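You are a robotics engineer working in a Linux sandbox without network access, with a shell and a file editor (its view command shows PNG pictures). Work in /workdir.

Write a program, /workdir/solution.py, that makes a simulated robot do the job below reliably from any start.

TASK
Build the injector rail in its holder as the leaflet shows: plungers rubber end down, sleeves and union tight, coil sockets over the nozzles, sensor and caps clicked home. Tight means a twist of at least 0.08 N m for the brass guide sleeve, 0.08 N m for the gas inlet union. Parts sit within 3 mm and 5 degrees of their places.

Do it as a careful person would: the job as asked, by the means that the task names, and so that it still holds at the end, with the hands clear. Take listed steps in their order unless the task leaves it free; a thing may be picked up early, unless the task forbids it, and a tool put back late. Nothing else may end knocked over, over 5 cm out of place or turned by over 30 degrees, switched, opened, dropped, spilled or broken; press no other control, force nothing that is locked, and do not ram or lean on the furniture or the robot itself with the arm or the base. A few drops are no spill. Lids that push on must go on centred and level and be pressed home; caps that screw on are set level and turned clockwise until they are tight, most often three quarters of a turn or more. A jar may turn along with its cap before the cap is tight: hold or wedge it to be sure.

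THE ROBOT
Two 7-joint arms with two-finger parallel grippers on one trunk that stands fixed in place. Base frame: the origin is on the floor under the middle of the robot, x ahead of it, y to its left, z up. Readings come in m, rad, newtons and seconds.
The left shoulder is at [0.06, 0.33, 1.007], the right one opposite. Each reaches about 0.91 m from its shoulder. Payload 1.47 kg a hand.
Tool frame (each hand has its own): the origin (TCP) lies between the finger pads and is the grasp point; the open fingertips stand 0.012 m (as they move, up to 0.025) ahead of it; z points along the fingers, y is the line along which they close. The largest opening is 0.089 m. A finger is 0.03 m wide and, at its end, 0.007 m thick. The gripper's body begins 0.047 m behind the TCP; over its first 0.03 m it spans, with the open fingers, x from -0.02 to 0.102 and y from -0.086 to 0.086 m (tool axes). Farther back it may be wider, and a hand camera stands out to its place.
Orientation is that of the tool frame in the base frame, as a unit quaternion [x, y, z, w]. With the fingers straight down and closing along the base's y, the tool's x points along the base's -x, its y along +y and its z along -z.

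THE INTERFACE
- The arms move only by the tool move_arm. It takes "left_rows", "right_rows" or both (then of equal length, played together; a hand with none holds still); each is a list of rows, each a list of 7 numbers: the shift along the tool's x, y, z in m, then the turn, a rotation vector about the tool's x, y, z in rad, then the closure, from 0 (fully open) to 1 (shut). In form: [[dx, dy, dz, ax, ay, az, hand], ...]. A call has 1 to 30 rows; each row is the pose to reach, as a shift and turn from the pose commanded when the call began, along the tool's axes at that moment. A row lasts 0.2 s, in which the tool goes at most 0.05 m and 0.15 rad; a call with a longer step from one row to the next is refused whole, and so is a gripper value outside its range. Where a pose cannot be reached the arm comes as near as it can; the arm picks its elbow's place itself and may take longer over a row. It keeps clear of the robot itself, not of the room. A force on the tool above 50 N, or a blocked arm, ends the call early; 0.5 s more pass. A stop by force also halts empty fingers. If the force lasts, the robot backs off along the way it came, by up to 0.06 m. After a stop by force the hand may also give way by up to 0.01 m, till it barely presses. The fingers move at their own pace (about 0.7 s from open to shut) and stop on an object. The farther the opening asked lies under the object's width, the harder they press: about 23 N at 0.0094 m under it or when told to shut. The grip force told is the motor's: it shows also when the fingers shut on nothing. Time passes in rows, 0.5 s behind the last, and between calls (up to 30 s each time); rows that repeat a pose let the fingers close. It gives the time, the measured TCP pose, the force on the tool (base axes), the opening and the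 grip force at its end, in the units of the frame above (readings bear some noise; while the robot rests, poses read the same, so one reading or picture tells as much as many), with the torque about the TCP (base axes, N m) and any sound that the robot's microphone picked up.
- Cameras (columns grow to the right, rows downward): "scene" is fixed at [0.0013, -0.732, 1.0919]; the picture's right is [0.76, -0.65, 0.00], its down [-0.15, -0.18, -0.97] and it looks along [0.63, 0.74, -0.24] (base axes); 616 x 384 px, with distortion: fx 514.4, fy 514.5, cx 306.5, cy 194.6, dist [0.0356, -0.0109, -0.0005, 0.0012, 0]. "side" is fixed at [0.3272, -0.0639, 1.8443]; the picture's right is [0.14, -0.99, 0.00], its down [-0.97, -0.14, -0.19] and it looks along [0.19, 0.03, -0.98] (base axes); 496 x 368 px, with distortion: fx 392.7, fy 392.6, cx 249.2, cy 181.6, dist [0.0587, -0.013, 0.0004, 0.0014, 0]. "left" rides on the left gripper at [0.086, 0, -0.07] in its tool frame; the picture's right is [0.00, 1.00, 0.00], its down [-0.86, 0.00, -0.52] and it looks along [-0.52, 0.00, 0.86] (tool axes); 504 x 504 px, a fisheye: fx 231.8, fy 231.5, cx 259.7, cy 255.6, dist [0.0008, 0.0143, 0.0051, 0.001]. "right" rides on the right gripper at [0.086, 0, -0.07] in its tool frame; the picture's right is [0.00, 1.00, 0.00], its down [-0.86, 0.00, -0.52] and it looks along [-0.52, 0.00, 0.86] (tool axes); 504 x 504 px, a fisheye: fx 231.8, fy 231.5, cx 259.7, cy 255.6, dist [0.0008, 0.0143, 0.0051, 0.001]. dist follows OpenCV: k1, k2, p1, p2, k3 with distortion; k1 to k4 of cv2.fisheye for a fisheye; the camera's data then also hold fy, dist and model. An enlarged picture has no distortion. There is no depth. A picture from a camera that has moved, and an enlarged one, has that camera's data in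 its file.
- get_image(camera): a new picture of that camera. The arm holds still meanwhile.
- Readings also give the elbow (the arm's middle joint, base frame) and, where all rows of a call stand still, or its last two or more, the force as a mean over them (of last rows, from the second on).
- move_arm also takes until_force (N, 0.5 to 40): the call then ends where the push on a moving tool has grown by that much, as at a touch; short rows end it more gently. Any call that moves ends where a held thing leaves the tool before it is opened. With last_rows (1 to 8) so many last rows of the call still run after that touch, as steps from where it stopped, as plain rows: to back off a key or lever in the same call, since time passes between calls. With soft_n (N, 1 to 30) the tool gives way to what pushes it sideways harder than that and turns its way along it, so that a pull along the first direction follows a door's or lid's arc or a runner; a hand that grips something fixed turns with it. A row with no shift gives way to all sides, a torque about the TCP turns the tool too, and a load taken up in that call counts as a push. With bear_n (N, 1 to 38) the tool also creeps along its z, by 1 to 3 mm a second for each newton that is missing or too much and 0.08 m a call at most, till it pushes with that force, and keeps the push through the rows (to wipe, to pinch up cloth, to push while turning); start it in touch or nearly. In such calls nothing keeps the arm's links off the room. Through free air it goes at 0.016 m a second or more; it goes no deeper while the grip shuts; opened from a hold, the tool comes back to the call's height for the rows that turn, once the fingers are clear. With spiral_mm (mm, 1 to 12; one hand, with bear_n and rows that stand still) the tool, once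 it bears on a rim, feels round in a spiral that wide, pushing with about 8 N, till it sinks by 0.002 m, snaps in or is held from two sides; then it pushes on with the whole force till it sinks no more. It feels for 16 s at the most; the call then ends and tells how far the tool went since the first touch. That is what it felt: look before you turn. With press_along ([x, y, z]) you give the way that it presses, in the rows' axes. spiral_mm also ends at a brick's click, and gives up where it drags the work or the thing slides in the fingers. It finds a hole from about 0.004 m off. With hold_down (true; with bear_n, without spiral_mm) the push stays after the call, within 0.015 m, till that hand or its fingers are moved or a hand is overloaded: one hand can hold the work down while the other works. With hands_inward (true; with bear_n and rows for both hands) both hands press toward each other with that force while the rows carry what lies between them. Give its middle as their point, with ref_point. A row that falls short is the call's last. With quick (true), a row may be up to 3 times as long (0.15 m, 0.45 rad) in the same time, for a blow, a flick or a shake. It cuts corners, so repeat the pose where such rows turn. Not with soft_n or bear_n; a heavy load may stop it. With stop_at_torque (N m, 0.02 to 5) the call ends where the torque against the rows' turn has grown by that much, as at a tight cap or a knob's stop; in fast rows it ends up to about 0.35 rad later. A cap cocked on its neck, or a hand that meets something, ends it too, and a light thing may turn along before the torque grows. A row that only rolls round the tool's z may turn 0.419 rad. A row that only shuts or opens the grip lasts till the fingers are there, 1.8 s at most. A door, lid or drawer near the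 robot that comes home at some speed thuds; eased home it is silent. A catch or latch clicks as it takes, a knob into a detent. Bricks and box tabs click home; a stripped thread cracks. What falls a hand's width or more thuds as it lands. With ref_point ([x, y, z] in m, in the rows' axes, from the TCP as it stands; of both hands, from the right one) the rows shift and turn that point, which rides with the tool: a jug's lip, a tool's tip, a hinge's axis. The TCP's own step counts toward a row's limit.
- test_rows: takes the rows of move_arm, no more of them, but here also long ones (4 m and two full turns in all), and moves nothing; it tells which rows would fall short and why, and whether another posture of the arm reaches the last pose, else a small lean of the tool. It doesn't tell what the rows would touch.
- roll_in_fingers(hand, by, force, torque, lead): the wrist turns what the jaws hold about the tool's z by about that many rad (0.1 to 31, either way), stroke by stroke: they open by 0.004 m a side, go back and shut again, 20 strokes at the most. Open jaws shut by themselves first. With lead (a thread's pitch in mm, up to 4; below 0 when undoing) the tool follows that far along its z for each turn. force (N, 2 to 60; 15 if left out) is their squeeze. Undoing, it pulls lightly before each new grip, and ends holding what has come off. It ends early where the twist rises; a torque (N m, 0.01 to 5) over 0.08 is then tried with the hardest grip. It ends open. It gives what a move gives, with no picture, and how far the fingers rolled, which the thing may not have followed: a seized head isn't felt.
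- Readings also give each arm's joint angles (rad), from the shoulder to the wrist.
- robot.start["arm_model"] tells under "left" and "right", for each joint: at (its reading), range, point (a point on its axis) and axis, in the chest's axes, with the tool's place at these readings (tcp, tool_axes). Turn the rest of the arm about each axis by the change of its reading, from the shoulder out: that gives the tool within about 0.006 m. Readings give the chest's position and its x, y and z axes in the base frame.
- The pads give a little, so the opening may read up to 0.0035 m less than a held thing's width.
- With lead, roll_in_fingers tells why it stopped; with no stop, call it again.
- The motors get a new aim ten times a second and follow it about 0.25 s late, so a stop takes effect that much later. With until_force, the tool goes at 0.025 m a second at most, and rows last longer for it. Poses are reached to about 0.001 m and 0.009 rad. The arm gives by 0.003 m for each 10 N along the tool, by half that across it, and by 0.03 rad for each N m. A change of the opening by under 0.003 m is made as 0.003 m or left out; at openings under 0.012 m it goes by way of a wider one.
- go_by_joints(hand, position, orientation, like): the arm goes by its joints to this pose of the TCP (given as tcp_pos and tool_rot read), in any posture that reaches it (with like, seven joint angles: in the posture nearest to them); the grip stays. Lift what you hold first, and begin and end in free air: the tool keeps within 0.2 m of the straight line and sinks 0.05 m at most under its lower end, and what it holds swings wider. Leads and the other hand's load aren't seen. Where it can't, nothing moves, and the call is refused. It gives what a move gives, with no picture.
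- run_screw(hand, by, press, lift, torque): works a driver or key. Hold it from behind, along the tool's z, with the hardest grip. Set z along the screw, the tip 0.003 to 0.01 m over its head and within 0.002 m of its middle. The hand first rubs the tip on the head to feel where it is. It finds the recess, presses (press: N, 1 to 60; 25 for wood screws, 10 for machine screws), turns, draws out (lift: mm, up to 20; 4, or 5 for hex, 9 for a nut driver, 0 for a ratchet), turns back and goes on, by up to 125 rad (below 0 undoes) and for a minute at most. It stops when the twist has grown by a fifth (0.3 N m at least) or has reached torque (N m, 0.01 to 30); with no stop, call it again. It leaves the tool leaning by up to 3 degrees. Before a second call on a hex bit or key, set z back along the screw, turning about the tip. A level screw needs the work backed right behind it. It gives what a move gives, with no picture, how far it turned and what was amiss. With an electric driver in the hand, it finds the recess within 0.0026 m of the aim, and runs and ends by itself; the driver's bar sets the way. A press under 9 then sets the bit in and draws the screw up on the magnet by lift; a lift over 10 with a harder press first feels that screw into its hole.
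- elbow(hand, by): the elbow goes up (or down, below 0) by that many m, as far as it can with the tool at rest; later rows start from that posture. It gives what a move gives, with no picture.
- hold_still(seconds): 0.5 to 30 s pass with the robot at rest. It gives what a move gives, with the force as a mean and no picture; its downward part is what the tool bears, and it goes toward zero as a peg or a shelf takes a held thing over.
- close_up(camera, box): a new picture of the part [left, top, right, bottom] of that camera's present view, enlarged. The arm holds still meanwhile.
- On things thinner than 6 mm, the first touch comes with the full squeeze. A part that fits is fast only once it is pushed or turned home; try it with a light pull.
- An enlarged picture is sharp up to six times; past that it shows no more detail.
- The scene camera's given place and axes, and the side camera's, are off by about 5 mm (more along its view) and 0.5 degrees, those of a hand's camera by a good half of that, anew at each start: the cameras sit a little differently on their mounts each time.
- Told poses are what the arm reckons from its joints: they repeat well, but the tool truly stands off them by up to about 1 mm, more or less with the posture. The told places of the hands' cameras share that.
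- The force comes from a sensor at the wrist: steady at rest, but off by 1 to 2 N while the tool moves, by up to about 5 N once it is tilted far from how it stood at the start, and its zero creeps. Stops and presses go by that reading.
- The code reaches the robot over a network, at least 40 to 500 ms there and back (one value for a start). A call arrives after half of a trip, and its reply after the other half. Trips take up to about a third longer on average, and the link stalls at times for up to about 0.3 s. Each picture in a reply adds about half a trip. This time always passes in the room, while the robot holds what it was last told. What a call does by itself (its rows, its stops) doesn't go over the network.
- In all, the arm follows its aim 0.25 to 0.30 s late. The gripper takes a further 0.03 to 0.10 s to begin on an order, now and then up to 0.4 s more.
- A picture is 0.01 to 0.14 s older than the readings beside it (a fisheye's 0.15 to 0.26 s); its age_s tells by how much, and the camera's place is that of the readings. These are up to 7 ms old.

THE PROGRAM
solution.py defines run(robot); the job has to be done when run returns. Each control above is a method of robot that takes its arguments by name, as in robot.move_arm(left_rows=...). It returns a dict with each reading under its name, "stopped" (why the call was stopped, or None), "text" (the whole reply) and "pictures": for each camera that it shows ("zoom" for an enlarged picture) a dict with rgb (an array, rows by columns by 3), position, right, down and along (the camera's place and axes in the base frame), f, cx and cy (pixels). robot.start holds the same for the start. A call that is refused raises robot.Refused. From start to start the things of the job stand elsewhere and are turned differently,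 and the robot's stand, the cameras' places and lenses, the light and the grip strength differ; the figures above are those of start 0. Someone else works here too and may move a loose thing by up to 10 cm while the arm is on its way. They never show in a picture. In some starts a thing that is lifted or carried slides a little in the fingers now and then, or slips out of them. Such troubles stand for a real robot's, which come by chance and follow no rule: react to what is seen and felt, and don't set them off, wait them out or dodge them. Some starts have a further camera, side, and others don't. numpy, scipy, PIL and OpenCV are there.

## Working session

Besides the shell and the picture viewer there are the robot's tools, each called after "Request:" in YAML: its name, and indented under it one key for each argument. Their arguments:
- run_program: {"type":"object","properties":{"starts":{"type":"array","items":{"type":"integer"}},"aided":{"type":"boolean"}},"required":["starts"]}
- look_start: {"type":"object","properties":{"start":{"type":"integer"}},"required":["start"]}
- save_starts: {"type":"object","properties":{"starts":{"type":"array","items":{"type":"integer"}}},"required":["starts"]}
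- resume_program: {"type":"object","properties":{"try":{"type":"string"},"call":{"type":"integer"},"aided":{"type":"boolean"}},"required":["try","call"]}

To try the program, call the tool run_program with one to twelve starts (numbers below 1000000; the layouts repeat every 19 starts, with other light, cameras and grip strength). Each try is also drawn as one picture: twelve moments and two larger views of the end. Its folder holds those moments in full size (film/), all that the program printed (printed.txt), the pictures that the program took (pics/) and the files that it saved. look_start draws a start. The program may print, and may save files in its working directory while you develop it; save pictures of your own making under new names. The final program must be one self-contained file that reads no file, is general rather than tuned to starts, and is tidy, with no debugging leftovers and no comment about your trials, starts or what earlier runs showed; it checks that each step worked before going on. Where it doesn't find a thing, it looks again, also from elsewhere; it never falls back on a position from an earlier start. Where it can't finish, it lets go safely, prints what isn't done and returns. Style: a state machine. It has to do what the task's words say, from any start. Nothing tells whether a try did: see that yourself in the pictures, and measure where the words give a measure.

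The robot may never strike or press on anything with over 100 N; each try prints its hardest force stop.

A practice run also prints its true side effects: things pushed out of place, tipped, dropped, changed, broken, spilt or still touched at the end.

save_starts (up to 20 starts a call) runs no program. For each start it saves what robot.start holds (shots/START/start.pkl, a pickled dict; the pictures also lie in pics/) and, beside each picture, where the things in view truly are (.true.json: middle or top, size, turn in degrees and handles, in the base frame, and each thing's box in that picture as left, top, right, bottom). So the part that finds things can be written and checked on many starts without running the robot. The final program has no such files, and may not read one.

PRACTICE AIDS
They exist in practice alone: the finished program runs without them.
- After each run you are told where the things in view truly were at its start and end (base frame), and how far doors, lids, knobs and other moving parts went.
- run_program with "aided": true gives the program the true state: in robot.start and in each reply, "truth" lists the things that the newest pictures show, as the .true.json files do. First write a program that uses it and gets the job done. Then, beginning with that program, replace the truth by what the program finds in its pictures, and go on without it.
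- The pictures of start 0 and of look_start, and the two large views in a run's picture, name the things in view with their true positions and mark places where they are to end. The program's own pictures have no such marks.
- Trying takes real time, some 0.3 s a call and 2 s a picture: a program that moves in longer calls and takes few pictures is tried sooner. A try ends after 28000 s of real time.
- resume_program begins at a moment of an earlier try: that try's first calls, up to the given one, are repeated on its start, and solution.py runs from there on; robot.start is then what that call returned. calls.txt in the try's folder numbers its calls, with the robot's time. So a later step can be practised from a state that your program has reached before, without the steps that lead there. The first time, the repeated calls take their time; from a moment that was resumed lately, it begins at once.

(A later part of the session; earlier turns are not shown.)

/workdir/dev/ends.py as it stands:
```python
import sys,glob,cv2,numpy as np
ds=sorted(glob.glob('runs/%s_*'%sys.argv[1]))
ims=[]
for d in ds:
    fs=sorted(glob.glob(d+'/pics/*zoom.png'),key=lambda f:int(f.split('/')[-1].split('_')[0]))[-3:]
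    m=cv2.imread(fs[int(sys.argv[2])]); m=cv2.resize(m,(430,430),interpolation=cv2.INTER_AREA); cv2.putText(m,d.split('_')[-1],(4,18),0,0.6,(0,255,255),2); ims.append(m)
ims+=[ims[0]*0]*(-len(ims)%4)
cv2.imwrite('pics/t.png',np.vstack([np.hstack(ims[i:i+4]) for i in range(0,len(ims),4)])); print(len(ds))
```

Request:
run_program:
  starts: [124,125,126,127,128,129,130,131,132,133,134,135]

```text
start 124: the program ran to its end; ended at 1391 s after 620 calls; force stops 0; side effects: none; picture: runs/044_start124/film.png
truly, at the start (base frame, m): injector rail middle [0.553, 0.008, 0.755], turned -89.0 degrees; injector plunger middle [0.656, 0.236, 0.746], turned 103.0 degrees; injector coil middle [0.646, 0.309, 0.755], turned 20.0 degrees; injector plunger middle [0.721, 0.178, 0.768], turned -85.0 degrees; injector coil middle [0.413, 0.02, 0.755], turned 102.0 degrees; injector plunger middle [0.724, 0.142, 0.768], turned -85.0 degrees; injector coil middle [0.475, -0.047, 0.755], turned -74.0 degrees; injector plunger middle [0.636, 0.218, 0.758], turned -48.0 degrees; injector coil middle [0.509, -0.307, 0.755], turned -29.0 degrees; brass guide sleeve middle [0.584, -0.359, 0.75], turned -66.0 degrees; coil retaining cap middle [0.725, 0.309, 0.746], turned -80.0 degrees; brass guide sleeve middle [0.527, -0.192, 0.75], turned 55.0 degrees; coil retaining cap middle [0.554, 0.184, 0.746], turned 19.0 degrees; brass guide sleeve middle [0.822, -0.327, 0.75], turned 174.0 degrees; coil retaining cap middle [0.721, -0.304, 0.746], turned -32.0 degrees; brass guide sleeve middle [0.406, -0.152, 0.75], turned 101.0 degrees
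truly, at the end (base frame, m): injector rail middle [0.625, 0.0, 0.763], turned -90.0 degrees; injector plunger middle [0.635, -0.063, 0.78], turned 35.0 degrees; injector coil middle [0.629, -0.021, 0.802], turned -90.0 degrees; injector plunger middle [0.635, 0.021, 0.78], turned -85.0 degrees; injector coil middle [0.629, 0.021, 0.802], turned -89.0 degrees; injector plunger middle [0.635, 0.063, 0.78], turned -87.0 degrees; injector coil middle [0.629, -0.063, 0.802], turned -91.0 degrees; injector plunger middle [0.635, -0.021, 0.78], turned -49.0 degrees; injector coil middle [0.629, 0.063, 0.802], turned -90.0 degrees; brass guide sleeve middle [0.635, -0.021, 0.799], turned 159.0 degrees; coil retaining cap middle [0.635, 0.021, 0.824], turned -81.0 degrees; brass guide sleeve middle [0.635, 0.063, 0.799], turned -165.0 degrees; coil retaining cap middle [0.635, 0.063, 0.824], turned 22.0 degrees; brass guide sleeve middle [0.635, 0.021, 0.799], turned -23.0 degrees; coil retaining cap middle [0.635, -0.021, 0.824], turned -32.0 degrees; brass guide sleeve middle [0.635, -0.063, 0.799], turned -67.0 degrees
The injector rail is built.

start 125: the program ran to its end; ended at 1828 s after 764 calls; force stops 0; side effects: none; picture: runs/044_start125/film.png
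truly, at the start (base frame, m): injector rail middle [0.531, 0.066, 0.755], turned 39.0 degrees; injector plunger middle [0.708, 0.524, 0.758], turned 133.0 degrees; injector coil middle [0.607, 0.406, 0.755], turned 73.0 degrees; injector plunger middle [0.735, 0.38, 0.768], turned -90.0 degrees; injector coil middle [0.594, 0.316, 0.755], turned -111.0 degrees; injector plunger middle [0.675, 0.346, 0.758], turned -139.0 degrees; injector coil middle [0.675, -0.104, 0.755], turned 42.0 degrees; injector plunger middle [0.494, 0.243, 0.758], turned 140.0 degrees; injector coil middle [0.768, -0.236, 0.755], turned -171.0 degrees; brass guide sleeve middle [0.652, -0.289, 0.75], turned 127.0 degrees; coil retaining cap middle [0.823, 0.475, 0.746], turned 130.0 degrees; brass guide sleeve middle [0.585, -0.185, 0.75], turned -145.0 degrees; coil retaining cap middle [0.622, 0.218, 0.746], turned 165.0 degrees; brass guide sleeve middle [0.449, -0.287, 0.75], turned -61.0 degrees; coil retaining cap middle [0.714, -0.229, 0.746], turned 116.0 degrees; brass guide sleeve middle [0.784, -0.075, 0.75], turned -128.0 degrees
truly, at the end (base frame, m): injector rail middle [0.675, 0.1, 0.763], turned -90.0 degrees; injector plunger middle [0.685, 0.037, 0.78], turned 135.0 degrees; injector coil middle [0.679, 0.079, 0.802], turned -90.0 degrees; injector plunger middle [0.685, 0.079, 0.78], turned -88.0 degrees; injector coil middle [0.679, 0.163, 0.802], turned -89.0 degrees; injector plunger middle [0.685, 0.121, 0.78], turned -140.0 degrees; injector coil middle [0.679, 0.121, 0.802], turned -90.0 degrees; injector plunger middle [0.685, 0.163, 0.78], turned 135.0 degrees; injector coil middle [0.679, 0.037, 0.802], turned -90.0 degrees; brass guide sleeve middle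 [0.685, 0.079, 0.799], turned -60.0 degrees; coil retaining cap middle [0.685, 0.121, 0.824], turned 160.0 degrees; brass guide sleeve middle [0.685, 0.037, 0.799], turned 45.0 degrees; coil retaining cap middle [0.685, 0.163, 0.824], turned 167.0 degrees; brass guide sleeve middle [0.685, 0.121, 0.799], turned 76.0 degrees; coil retaining cap middle [0.685, 0.079, 0.824], turned 128.0 degrees; brass guide sleeve middle [0.685, 0.163, 0.799], turned 104.0 degrees
put_down: a sleeve slipped out of the fingers
grasp: a sleeve slipped out of the fingers
put_down: a sensor did not stay as it was set down
put_down: a cap slipped out of the fingers
The injector rail is built.

start 126: the program ran to its end; ended at 1443 s after 616 calls; force stops 0; side effects: none; picture: runs/044_start126/film.png
truly, at the start (base frame, m): injector rail middle [0.499, -0.006, 0.755], turned -57.0 degrees; injector plunger middle [0.569, 0.334, 0.758], turned -32.0 degrees; injector coil middle [0.751, 0.328, 0.755], turned 8.0 degrees; injector plunger middle [0.685, 0.33, 0.768], turned -90.0 degrees; injector coil middle [0.55, 0.171, 0.755], turned -152.0 degrees; injector plunger middle [0.685, 0.294, 0.768], turned -90.0 degrees; injector coil middle [0.745, 0.027, 0.755], turned 104.0 degrees; injector plunger middle [0.685, 0.258, 0.768], turned -90.0 degrees; injector coil middle [0.684, -0.054, 0.755], turned -139.0 degrees; brass guide sleeve middle [0.808, -0.285, 0.75], turned -138.0 degrees; coil retaining cap middle [0.621, 0.482, 0.746], turned -17.0 degrees; brass guide sleeve middle [0.689, -0.127, 0.75], turned 148.0 degrees; coil retaining cap middle [0.471, 0.144, 0.746], turned -44.0 degrees; brass guide sleeve middle [0.642, -0.263, 0.75],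 turned 0.0 degrees; coil retaining cap middle [0.542, -0.338, 0.746], turned -122.0 degrees; brass guide sleeve middle [0.533, -0.281, 0.75], turned 135.0 degrees
truly, at the end (base frame, m): injector rail middle [0.625, 0.049, 0.763], turned -90.0 degrees; injector plunger middle [0.635, -0.013, 0.78], turned -38.0 degrees; injector coil middle [0.629, -0.014, 0.802], turned -89.0 degrees; injector plunger middle [0.635, 0.029, 0.78], turned -93.0 degrees; injector coil middle [0.629, 0.112, 0.802], turned -91.0 degrees; injector plunger middle [0.635, 0.071, 0.78], turned -86.0 degrees; injector coil middle [0.629, 0.028, 0.802], turned -90.0 degrees; injector plunger middle [0.635, 0.112, 0.78], turned -89.0 degrees; injector coil middle [0.629, 0.071, 0.802], turned -90.0 degrees; brass guide sleeve middle [0.635, 0.07, 0.799], turned -7.0 degrees; coil retaining cap middle [0.635, 0.07, 0.824], turned -18.0 degrees; brass guide sleeve middle [0.635, -0.014, 0.799], turned -31.0 degrees; coil retaining cap middle [0.635, 0.112, 0.824], turned -31.0 degrees; brass guide sleeve middle [0.635, 0.028, 0.799], turned 120.0 degrees; coil retaining cap middle [0.635, 0.028, 0.824], turned -126.0 degrees; brass guide sleeve middle [0.635, 0.112, 0.799], turned -39.0 degrees
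put_down: a coil did not stay as it was set down
The injector rail is built.

start 127: the program ran to its end; ended at 1362 s after 602 calls; force stops 0; side effects: none; picture: runs/044_start127/film.png
truly, at the start (base frame, m): injector rail middle [0.484, 0.031, 0.755], turned 134.0 degrees; injector plunger middle [0.668, 0.422, 0.758], turned -104.0 degrees; injector coil middle [0.713, 0.268, 0.755], turned -98.0 degrees; injector plunger middle [0.614, 0.273, 0.768], turned -71.0 degrees; injector coil middle [0.737, 0.107, 0.755], turned -167.0 degrees; injector plunger middle [0.626, 0.239, 0.768], turned -71.0 degrees; injector coil middle [0.521, -0.12, 0.755], turned -134.0 degrees; injector plunger middle [0.665, 0.16, 0.758], turned 5.0 degrees; injector coil middle [0.769, -0.05, 0.755], turned -59.0 degrees; brass guide sleeve middle [0.433, -0.11, 0.75], turned -172.0 degrees; coil retaining cap middle [0.627, 0.403, 0.746], turned 97.0 degrees; brass guide sleeve middle [0.66, -0.223, 0.75], turned -26.0 degrees; coil retaining cap middle [0.72, 0.019, 0.746], turned 90.0 degrees; brass guide sleeve middle [0.445, -0.294, 0.75], turned -166.0 degrees; coil retaining cap middle [0.71, -0.384, 0.746], turned 43.0 degrees; brass guide sleeve middle [0.498, -0.199, 0.75], turned 134.0 degrees
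truly, at the end (base frame, m): injector rail middle [0.626, 0.0, 0.763], turned -90.0 degrees; injector plunger middle [0.635, -0.063, 0.78], turned -107.0 degrees; injector coil middle [0.629, 0.021, 0.802], turned -90.0 degrees; injector plunger middle [0.636, -0.021, 0.78], turned -68.0 degrees; injector coil middle [0.629, 0.063, 0.802], turned -91.0 degrees; injector plunger middle [0.635, 0.021, 0.78], turned -71.0 degrees; injector coil middle [0.629, -0.063, 0.802], turned -89.0 degrees; injector plunger middle [0.635, 0.063, 0.78], turned 8.0 degrees; injector coil middle [0.63, -0.021, 0.802], turned -90.0 degrees; brass guide sleeve middle [0.635, 0.063, 0.799], turned 48.0 degrees; coil retaining cap middle [0.635, 0.063, 0.824], turned 99.0 degrees; brass guide sleeve middle [0.635, -0.063, 0.799], turned 121.0 degrees; coil retaining cap middle [0.635, 0.021, 0.824], turned 151.0 degrees; brass guide sleeve middle [0.635, 0.021, 0.799], turned 45.0 degrees; coil retaining cap middle [0.635, -0.021, 0.824], turned 43.0 degrees; brass guide sleeve middle [0.635, -0.021, 0.799], turned -40.0 degrees
The injector rail is built.

start 128: the program ran to its end; ended at 1316 s after 629 calls; force stops 0; side effects: none; picture: runs/044_start128/film.png
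truly, at the start (base frame, m): injector rail middle [0.382, 0.153, 0.755], turned -34.0 degrees; injector plunger middle [0.361, 0.447, 0.758], turned -90.0 degrees; injector coil middle [0.418, 0.362, 0.755], turned -170.0 degrees; injector plunger middle [0.52, 0.364, 0.758], turned 129.0 degrees; injector coil middle [0.638, 0.226, 0.755], turned 180.0 degrees; injector plunger middle [0.611, 0.296, 0.758], turned -149.0 degrees; injector coil middle [0.312, -0.091, 0.755], turned -76.0 degrees; injector plunger middle [0.576, 0.192, 0.758], turned -31.0 degrees; injector coil middle [0.732, -0.207, 0.755], turned 53.0 degrees; brass guide sleeve middle [0.646, -0.001, 0.75], turned 117.0 degrees; coil retaining cap middle [0.444, 0.537, 0.746], turned -108.0 degrees; brass guide sleeve middle [0.637, -0.071, 0.75], turned -21.0 degrees; coil retaining cap middle [0.602, 0.111, 0.746], turned -170.0 degrees; brass guide sleeve middle [0.453, -0.074, 0.75], turned -147.0 degrees; coil retaining cap middle [0.428, -0.173, 0.746], turned -141.0 degrees; brass guide sleeve middle [0.539, -0.053, 0.75], turned -11.0 degrees
truly, at the end (base frame, m): injector rail middle [0.525, 0.15, 0.763], turned -90.0 degrees; injector plunger middle [0.535, 0.086, 0.78], turned -95.0 degrees; injector coil middle [0.529, 0.17, 0.802], turned -90.0 degrees; injector plunger middle [0.535, 0.129, 0.78], turned 132.0 degrees; injector coil middle [0.529, 0.213, 0.802], turned -91.0 degrees; injector plunger middle [0.535, 0.171, 0.78], turned -147.0 degrees; injector coil middle [0.529, 0.128, 0.802], turned -90.0 degrees; injector plunger middle [0.535, 0.213, 0.78], turned -37.0 degrees; injector coil middle [0.529, 0.086, 0.802], turned -90.0 degrees; brass guide sleeve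 middle [0.535, 0.129, 0.799], turned -25.0 degrees; coil retaining cap middle [0.535, 0.213, 0.824], turned -106.0 degrees; brass guide sleeve middle [0.535, 0.171, 0.799], turned -105.0 degrees; coil retaining cap middle [0.535, 0.087, 0.824], turned -167.0 degrees; brass guide sleeve middle [0.535, 0.213, 0.799], turned 45.0 degrees; coil retaining cap middle [0.535, 0.129, 0.824], turned -139.0 degrees; brass guide sleeve middle [0.535, 0.087, 0.799], turned -45.0 degrees
inspect: the coil B has shifted
The injector rail is built.

start 129: the program ran to its end; ended at 1547 s after 653 calls; force stops 0; side effects: none; picture: runs/044_start129/film.png
truly, at the start (base frame, m): injector rail middle [0.415, 0.0, 0.755], turned 125.0 degrees; injector plunger middle [0.635, 0.316, 0.768], turned -90.0 degrees; injector coil middle [0.381, 0.265, 0.755], turned 146.0 degrees; injector plunger middle [0.635, 0.28, 0.768], turned -90.0 degrees; injector coil middle [0.677, 0.082, 0.755], turned 103.0 degrees; injector plunger middle [0.68, 0.176, 0.758], turned -56.0 degrees; injector coil middle [0.534, -0.324, 0.755], turned 61.0 degrees; injector plunger middle [0.497, 0.195, 0.758], turned 141.0 degrees; injector coil middle [0.694, -0.028, 0.755], turned 158.0 degrees; brass guide sleeve middle [0.663, -0.208, 0.75], turned 107.0 degrees; coil retaining cap middle [0.54, 0.436, 0.746], turned 100.0 degrees; brass guide sleeve middle [0.72, -0.34, 0.75], turned 36.0 degrees; coil retaining cap middle [0.417, 0.187, 0.746], turned -44.0 degrees; brass guide sleeve middle [0.405, -0.244, 0.75], turned -148.0 degrees; coil retaining cap middle [0.43, -0.384, 0.746], turned 31.0 degrees; brass guide sleeve middle [0.614, -0.31, 0.75], turned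 -87.0 degrees
truly, at the end (base frame, m): injector rail middle [0.576, 0.0, 0.763], turned -90.0 degrees; injector plunger middle [0.585, -0.063, 0.78], turned -87.0 degrees; injector coil middle [0.58, -0.021, 0.802], turned -90.0 degrees; injector plunger middle [0.586, -0.021, 0.78], turned -89.0 degrees; injector coil middle [0.58, -0.063, 0.802], turned -89.0 degrees; injector plunger middle [0.586, 0.063, 0.78], turned -48.0 degrees; injector coil middle [0.58, 0.021, 0.802], turned -90.0 degrees; injector plunger middle [0.586, 0.021, 0.78], turned 140.0 degrees; injector coil middle [0.58, 0.063, 0.802], turned -90.0 degrees; brass guide sleeve middle [0.585, 0.063, 0.799], turned -105.0 degrees; coil retaining cap middle [0.585, -0.021, 0.824], turned 100.0 degrees; brass guide sleeve middle [0.585, -0.021, 0.799], turned 120.0 degrees; coil retaining cap middle [0.585, 0.021, 0.824], turned -45.0 degrees; brass guide sleeve middle [0.585, 0.021, 0.799], turned 30.0 degrees; coil retaining cap middle [0.585, -0.063, 0.824], turned 32.0 degrees; brass guide sleeve middle [0.585, -0.063, 0.799], turned 126.0 degrees
inspect: the coil B has shifted
inspect: the coil D has shifted
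The injector rail is built.

start 130: the program ran to its end; ended at 1694 s after 738 calls; force stops 0; side effects: none; picture: runs/044_start130/film.png
truly, at the start (base frame, m): injector rail middle [0.526, -0.059, 0.755], turned -138.0 degrees; injector plunger middle [0.82, 0.286, 0.746], turned -85.0 degrees; injector coil middle [0.58, 0.327, 0.755], turned -69.0 degrees; injector plunger middle [0.761, 0.209, 0.768], turned -91.0 degrees; injector coil middle [0.537, 0.129, 0.755], turned 127.0 degrees; injector plunger middle [0.76, 0.173, 0.768], turned -91.0 degrees; injector coil middle [0.76, -0.119, 0.755], turned 161.0 degrees; injector plunger middle [0.682, 0.118, 0.746], turned -170.0 degrees; injector coil middle [0.533, -0.382, 0.755], turned -54.0 degrees; brass guide sleeve middle [0.854, -0.376, 0.75], turned -175.0 degrees; coil retaining cap middle [0.661, 0.192, 0.746], turned -3.0 degrees; brass guide sleeve middle [0.791, -0.249, 0.75], turned 73.0 degrees; coil retaining cap middle [0.705, 0.15, 0.746], turned -82.0 degrees; brass guide sleeve middle [0.711, -0.283, 0.75], turned -101.0 degrees; coil retaining cap middle [0.576, -0.447, 0.746], turned 51.0 degrees; brass guide sleeve middle [0.672, -0.45, 0.75], turned -139.0 degrees
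truly, at the end (base frame, m): injector rail middle [0.676, -0.05, 0.763], turned -90.0 degrees; injector plunger middle [0.685, -0.03, 0.78], turned -117.0 degrees; injector coil middle [0.679, 0.013, 0.802], turned -90.0 degrees; injector plunger middle [0.685, 0.013, 0.78], turned -89.0 degrees; injector coil middle [0.679, -0.071, 0.802], turned -90.0 degrees; injector plunger middle [0.685, -0.114, 0.78], turned -87.0 degrees; injector coil middle [0.679, -0.03, 0.802], turned -90.0 degrees; injector plunger middle [0.685, -0.071, 0.78], turned 103.0 degrees; injector coil middle [0.679, -0.113, 0.802], turned -90.0 degrees; brass guide sleeve middle [0.685, -0.071, 0.799], turned -56.0 degrees; coil retaining cap middle [0.685, -0.029, 0.824], turned -3.0 degrees; brass guide sleeve middle [0.685, 0.013, 0.799], turned -34.0 degrees; coil retaining cap middle [0.685, 0.013, 0.824], turned -75.0 degrees; brass guide sleeve middle [0.685, -0.113, 0.799], turned 82.0 degrees; coil retaining cap middle [0.685, -0.071, 0.824], turned 52.0 degrees; brass guide sleeve middle [0.685, -0.029, 0.799], turned -8.0 degrees
grasp: a plunger slipped out of the fingers
approach: a union is not where it was
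The injector rail is built.

start 131: the program ran to its end; ended at 1418 s after 623 calls; force stops 0; side effects: none; picture: runs/044_start131/film.png
truly, at the start (base frame, m): injector rail middle [0.484, 0.052, 0.755], turned 91.0 degrees; injector plunger middle [0.694, 0.331, 0.768], turned -58.0 degrees; injector coil middle [0.533, 0.284, 0.755], turned 170.0 degrees; injector plunger middle [0.713, 0.3, 0.768], turned -58.0 degrees; injector coil middle [0.682, 0.091, 0.755], turned -87.0 degrees; injector plunger middle [0.732, 0.27, 0.768], turned -58.0 degrees; injector coil middle [0.67, 0.023, 0.755], turned 46.0 degrees; injector plunger middle [0.751, 0.239, 0.768], turned -58.0 degrees; injector coil middle [0.338, -0.106, 0.755], turned -95.0 degrees; brass guide sleeve middle [0.671, -0.091, 0.75], turned 33.0 degrees; coil retaining cap middle [0.549, 0.417, 0.746], turned -2.0 degrees; brass guide sleeve middle [0.552, -0.407, 0.75], turned -119.0 degrees; coil retaining cap middle [0.341, 0.029, 0.746], turned -34.0 degrees; brass guide sleeve middle [0.683, -0.319, 0.75], turned -4.0 degrees; coil retaining cap middle [0.69, -0.212, 0.746], turned 164.0 degrees; brass guide sleeve middle [0.496, -0.226, 0.75], turned 172.0 degrees
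truly, at the end (base frame, m): injector rail middle [0.576, 0.0, 0.763], turned -90.0 degrees; injector plunger middle [0.585, -0.063, 0.78], turned -71.0 degrees; injector coil middle [0.579, 0.063, 0.802], turned -91.0 degrees; injector plunger middle [0.586, -0.022, 0.78], turned -63.0 degrees; injector coil middle [0.579, -0.021, 0.802], turned -91.0 degrees; injector plunger middle [0.586, 0.02, 0.78], turned -59.0 degrees; injector coil middle [0.579, -0.063, 0.802], turned -89.0 degrees; injector plunger middle [0.585, 0.062, 0.78], turned -55.0 degrees; injector coil middle [0.579, 0.021, 0.802], turned -90.0 degrees; brass guide sleeve middle [0.585, -0.021, 0.799], turned -60.0 degrees; coil retaining cap middle [0.585, -0.021, 0.824], turned -2.0 degrees; brass guide sleeve middle [0.585, -0.063, 0.799], turned -30.0 degrees; coil retaining cap middle [0.585, 0.021, 0.824], turned -35.0 degrees; brass guide sleeve middle [0.585, 0.021, 0.799], turned -31.0 degrees; coil retaining cap middle [0.585, -0.063, 0.824], turned 165.0 degrees; brass guide sleeve middle [0.585, 0.063, 0.799], turned 59.0 degrees
approach: a sleeve is not where it was
The injector rail is built.

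start 132: the program ran to its end; ended at 1371 s after 616 calls; force stops 0; side effects: none; picture: runs/044_start132/film.png
truly, at the start (base frame, m): injector rail middle [0.403, -0.028, 0.755], turned -99.0 degrees; injector plunger middle [0.531, 0.327, 0.758], turned -95.0 degrees; injector coil middle [0.602, 0.3, 0.755], turned 151.0 degrees; injector plunger middle [0.76, 0.313, 0.768], turned -95.0 degrees; injector coil middle [0.549, 0.159, 0.755], turned -161.0 degrees; injector plunger middle [0.756, 0.277, 0.768], turned -95.0 degrees; injector coil middle [0.542, -0.335, 0.755], turned 14.0 degrees; injector plunger middle [0.677, 0.232, 0.758], turned -128.0 degrees; injector coil middle [0.564, -0.182, 0.755], turned -46.0 degrees; brass guide sleeve middle [0.564, -0.113, 0.75], turned -77.0 degrees; coil retaining cap middle [0.614, 0.362, 0.746], turned 105.0 degrees; brass guide sleeve middle [0.729, 0.132, 0.75], turned 46.0 degrees; coil retaining cap middle [0.542, 0.078, 0.746], turned -92.0 degrees; brass guide sleeve middle [0.572, -0.42, 0.75], turned 8.0 degrees; coil retaining cap middle [0.482, -0.109, 0.746], turned -96.0 degrees; brass guide sleeve middle [0.739, 0.015, 0.75], turned -61.0 degrees
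truly, at the end (base frame, m): injector rail middle [0.626, 0.049, 0.763], turned -90.0 degrees; injector plunger middle [0.635, -0.014, 0.78], turned -100.0 degrees; injector coil middle [0.629, 0.113, 0.802], turned -91.0 degrees; injector plunger middle [0.635, 0.028, 0.78], turned -100.0 degrees; injector coil middle [0.629, 0.029, 0.802], turned -89.0 degrees; injector plunger middle [0.635, 0.071, 0.78], turned -102.0 degrees; injector coil middle [0.629, 0.071, 0.802], turned -90.0 degrees; injector plunger middle [0.635, 0.113, 0.78], turned -125.0 degrees; injector coil middle [0.629, -0.013, 0.802], turned -88.0 degrees; brass guide sleeve middle [0.635, -0.014, 0.799], turned 105.0 degrees; coil retaining cap middle [0.635, 0.07, 0.824], turned 107.0 degrees; brass guide sleeve middle [0.635, 0.07, 0.799], turned -135.0 degrees; coil retaining cap middle [0.635, -0.014, 0.824], turned -90.0 degrees; brass guide sleeve middle [0.635, 0.028, 0.799], turned -41.0 degrees; coil retaining cap middle [0.635, 0.112, 0.824], turned -93.0 degrees; brass guide sleeve middle [0.635, 0.112, 0.799], turned 62.0 degrees
approach: a sleeve is not where it was
The injector rail is built.

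start 133: the program ran to its end; ended at 1302 s after 603 calls; force stops 0; side effects: none; picture: runs/044_start133/film.png
truly, at the start (base frame, m): injector rail middle [0.556, -0.151, 0.755], turned 10.0 degrees; injector plunger middle [0.583, 0.321, 0.758], turned 164.0 degrees; injector coil middle [0.654, 0.348, 0.755], turned 4.0 degrees; injector plunger middle [0.753, 0.324, 0.768], turned -93.0 degrees; injector coil middle [0.539, 0.23, 0.755], turned 92.0 degrees; injector plunger middle [0.751, 0.288, 0.768], turned -93.0 degrees; injector coil middle [0.744, -0.369, 0.755], turned -18.0 degrees; injector plunger middle [0.653, 0.231, 0.758], turned 112.0 degrees; injector coil middle [0.49, -0.288, 0.755], turned 179.0 degrees; brass guide sleeve middle [0.742, -0.242, 0.75], turned 157.0 degrees; coil retaining cap middle [0.456, 0.183, 0.746], turned -43.0 degrees; brass guide sleeve middle [0.532, -0.231, 0.75], turned -177.0 degrees; coil retaining cap middle [0.611, 0.035, 0.746], turned -103.0 degrees; brass guide sleeve middle [0.646, -0.354, 0.75], turned 20.0 degrees; coil retaining cap middle [0.534, 0.089, 0.746], turned 132.0 degrees; brass guide sleeve middle [0.815, -0.146, 0.75], turned 180.0 degrees
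truly, at the end (base frame, m): injector rail middle [0.676, 0.05, 0.763], turned -90.0 degrees; injector plunger middle [0.685, -0.013, 0.78], turned 171.0 degrees; injector coil middle [0.679, 0.113, 0.802], turned -90.0 degrees; injector plunger middle [0.686, 0.029, 0.78], turned -98.0 degrees; injector coil middle [0.679, 0.071, 0.802], turned -89.0 degrees; injector plunger middle [0.685, 0.071, 0.78], turned -92.0 degrees; injector coil middle [0.679, 0.029, 0.802], turned -90.0 degrees; injector plunger middle [0.685, 0.113, 0.78], turned 112.0 degrees; injector coil middle [0.679, -0.014, 0.802], turned -90.0 degrees; brass guide sleeve middle [0.685, 0.113, 0.799], turned -27.0 degrees; coil retaining cap middle [0.685, 0.029, 0.824], turned -43.0 degrees; brass guide sleeve middle [0.685, 0.071, 0.799], turned 60.0 degrees; coil retaining cap middle [0.685, 0.113, 0.824], turned -88.0 degrees; brass guide sleeve middle [0.685, 0.029, 0.799], turned 105.0 degrees; coil retaining cap middle [0.685, 0.071, 0.824], turned 132.0 degrees; brass guide sleeve middle [0.685, -0.013, 0.799], turned -60.0 degrees
The injector rail is built.

start 134: the program ran to its end; ended at 1427 s after 676 calls; force stops 0; side effects: none; picture: runs/044_start134/film.png
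truly, at the start (base frame, m): injector rail middle [0.483, 0.054, 0.755], turned -136.0 degrees; injector plunger middle [0.679, 0.3, 0.768], turned -93.0 degrees; injector coil middle [0.79, 0.309, 0.755], turned -52.0 degrees; injector plunger middle [0.678, 0.264, 0.768], turned -93.0 degrees; injector coil middle [0.73, 0.082, 0.755], turned 126.0 degrees; injector plunger middle [0.676, 0.228, 0.768], turned -93.0 degrees; injector coil middle [0.476, -0.284, 0.755], turned 75.0 degrees; injector plunger middle [0.62, 0.141, 0.758], turned 66.0 degrees; injector coil middle [0.425, -0.17, 0.755], turned -55.0 degrees; brass guide sleeve middle [0.655, -0.46, 0.75], turned 140.0 degrees; coil retaining cap middle [0.764, 0.219, 0.746], turned -11.0 degrees; brass guide sleeve middle [0.69, -0.196, 0.75], turned -50.0 degrees; coil retaining cap middle [0.524, -0.087, 0.746], turned 85.0 degrees; brass guide sleeve middle [0.672, -0.338, 0.75], turned 4.0 degrees; coil retaining cap middle [0.869, -0.32, 0.746], turned -122.0 degrees; brass guide sleeve middle [0.723, -0.071, 0.75], turned -28.0 degrees
truly, at the end (base frame, m): injector rail middle [0.626, -0.051, 0.763], turned -90.0 degrees; injector plunger middle [0.635, -0.113, 0.78], turned -92.0 degrees; injector coil middle [0.629, -0.071, 0.802], turned -90.0 degrees; injector plunger middle [0.635, -0.072, 0.78], turned -94.0 degrees; injector coil middle [0.629, 0.012, 0.802], turned -89.0 degrees; injector plunger middle [0.635, -0.029, 0.78], turned -101.0 degrees; injector coil middle [0.629, -0.03, 0.802], turned -92.0 degrees; injector plunger middle [0.635, 0.013, 0.78], turned 66.0 degrees; injector coil middle [0.629, -0.113, 0.802], turned -89.0 degrees; brass guide sleeve middle [0.635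, -0.072, 0.799], turned -45.0 degrees; coil retaining cap middle [0.635, 0.012, 0.824], turned -12.0 degrees; brass guide sleeve middle [0.635, -0.114, 0.799], turned 135.0 degrees; coil retaining cap middle [0.635, -0.114, 0.824], turned 80.0 degrees; brass guide sleeve middle [0.635, 0.012, 0.799], turned -59.0 degrees; coil retaining cap middle [0.635, -0.072, 0.824], turned 173.0 degrees; brass guide sleeve middle [0.635, -0.03, 0.799], turned 121.0 degrees
The injector rail is built.

start 135: the program ran to its end; ended at 1864 s after 749 calls; force stops 0; side effects: none; picture: runs/044_start135/film.png
truly, at the start (base frame, m): injector rail middle [0.479, 0.059, 0.755], turned -87.0 degrees; injector plunger middle [0.576, 0.394, 0.768], turned -89.0 degrees; injector coil middle [0.779, 0.438, 0.755], turned -149.0 degrees; injector plunger middle [0.576, 0.358, 0.768], turned -89.0 degrees; injector coil middle [0.705, 0.137, 0.755], turned -170.0 degrees; injector plunger middle [0.577, 0.322, 0.768], turned -89.0 degrees; injector coil middle [0.367, 0.192, 0.755], turned -171.0 degrees; injector plunger middle [0.69, 0.292, 0.758], turned 19.0 degrees; injector coil middle [0.649, 0.047, 0.755], turned -95.0 degrees; brass guide sleeve middle [0.764, -0.169, 0.75], turned 101.0 degrees; coil retaining cap middle [0.419, 0.4, 0.746], turned 67.0 degrees; brass guide sleeve middle [0.405, -0.185, 0.75], turned 46.0 degrees; coil retaining cap middle [0.333, 0.138, 0.746], turned 87.0 degrees; brass guide sleeve middle [0.601, -0.27, 0.75], turned 21.0 degrees; coil retaining cap middle [0.62, -0.335, 0.746], turned -132.0 degrees; brass guide sleeve middle [0.476, -0.095, 0.75], turned 5.0 degrees
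truly, at the end (base frame, m): injector rail middle [0.575, 0.1, 0.763], turned -90.0 degrees; injector plunger middle [0.585, 0.079, 0.78], turned -84.0 degrees; injector coil middle [0.579, 0.12, 0.802], turned -89.0 degrees; injector plunger middle [0.585, 0.12, 0.78], turned -88.0 degrees; injector coil middle [0.579, 0.037, 0.802], turned -90.0 degrees; injector plunger middle [0.585, 0.163, 0.78], turned -80.0 degrees; injector coil middle [0.579, 0.079, 0.802], turned -89.0 degrees; injector plunger middle [0.585, 0.036, 0.78], turned 48.0 degrees; injector coil middle [0.579, 0.163, 0.802], turned -91.0 degrees; brass guide sleeve middle [0.585, 0.121, 0.799], turned -99.0 degrees; coil retaining cap middle [0.585, 0.121, 0.824], turned 66.0 degrees; brass guide sleeve middle [0.585, 0.079, 0.799], turned -43.0 degrees; coil retaining cap middle [0.585, 0.163, 0.824], turned 87.0 degrees; brass guide sleeve middle [0.585, 0.163, 0.799], turned -36.0 degrees; coil retaining cap middle [0.585, 0.037, 0.824], turned -131.0 degrees; brass guide sleeve middle [0.585, 0.037, 0.799], turned 154.0 degrees
align: a plunger slipped out of the fingers
approach: a coil is not where it was
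put_down: a coil slipped out of the fingers
put_down: a coil slipped out of the fingers
The injector rail is built.
```

```bash
cd /workdir; python dev/ends.py 044 1; cmp solution.py runs/044_start135/solution.py && echo same
```

```text
12
same
```

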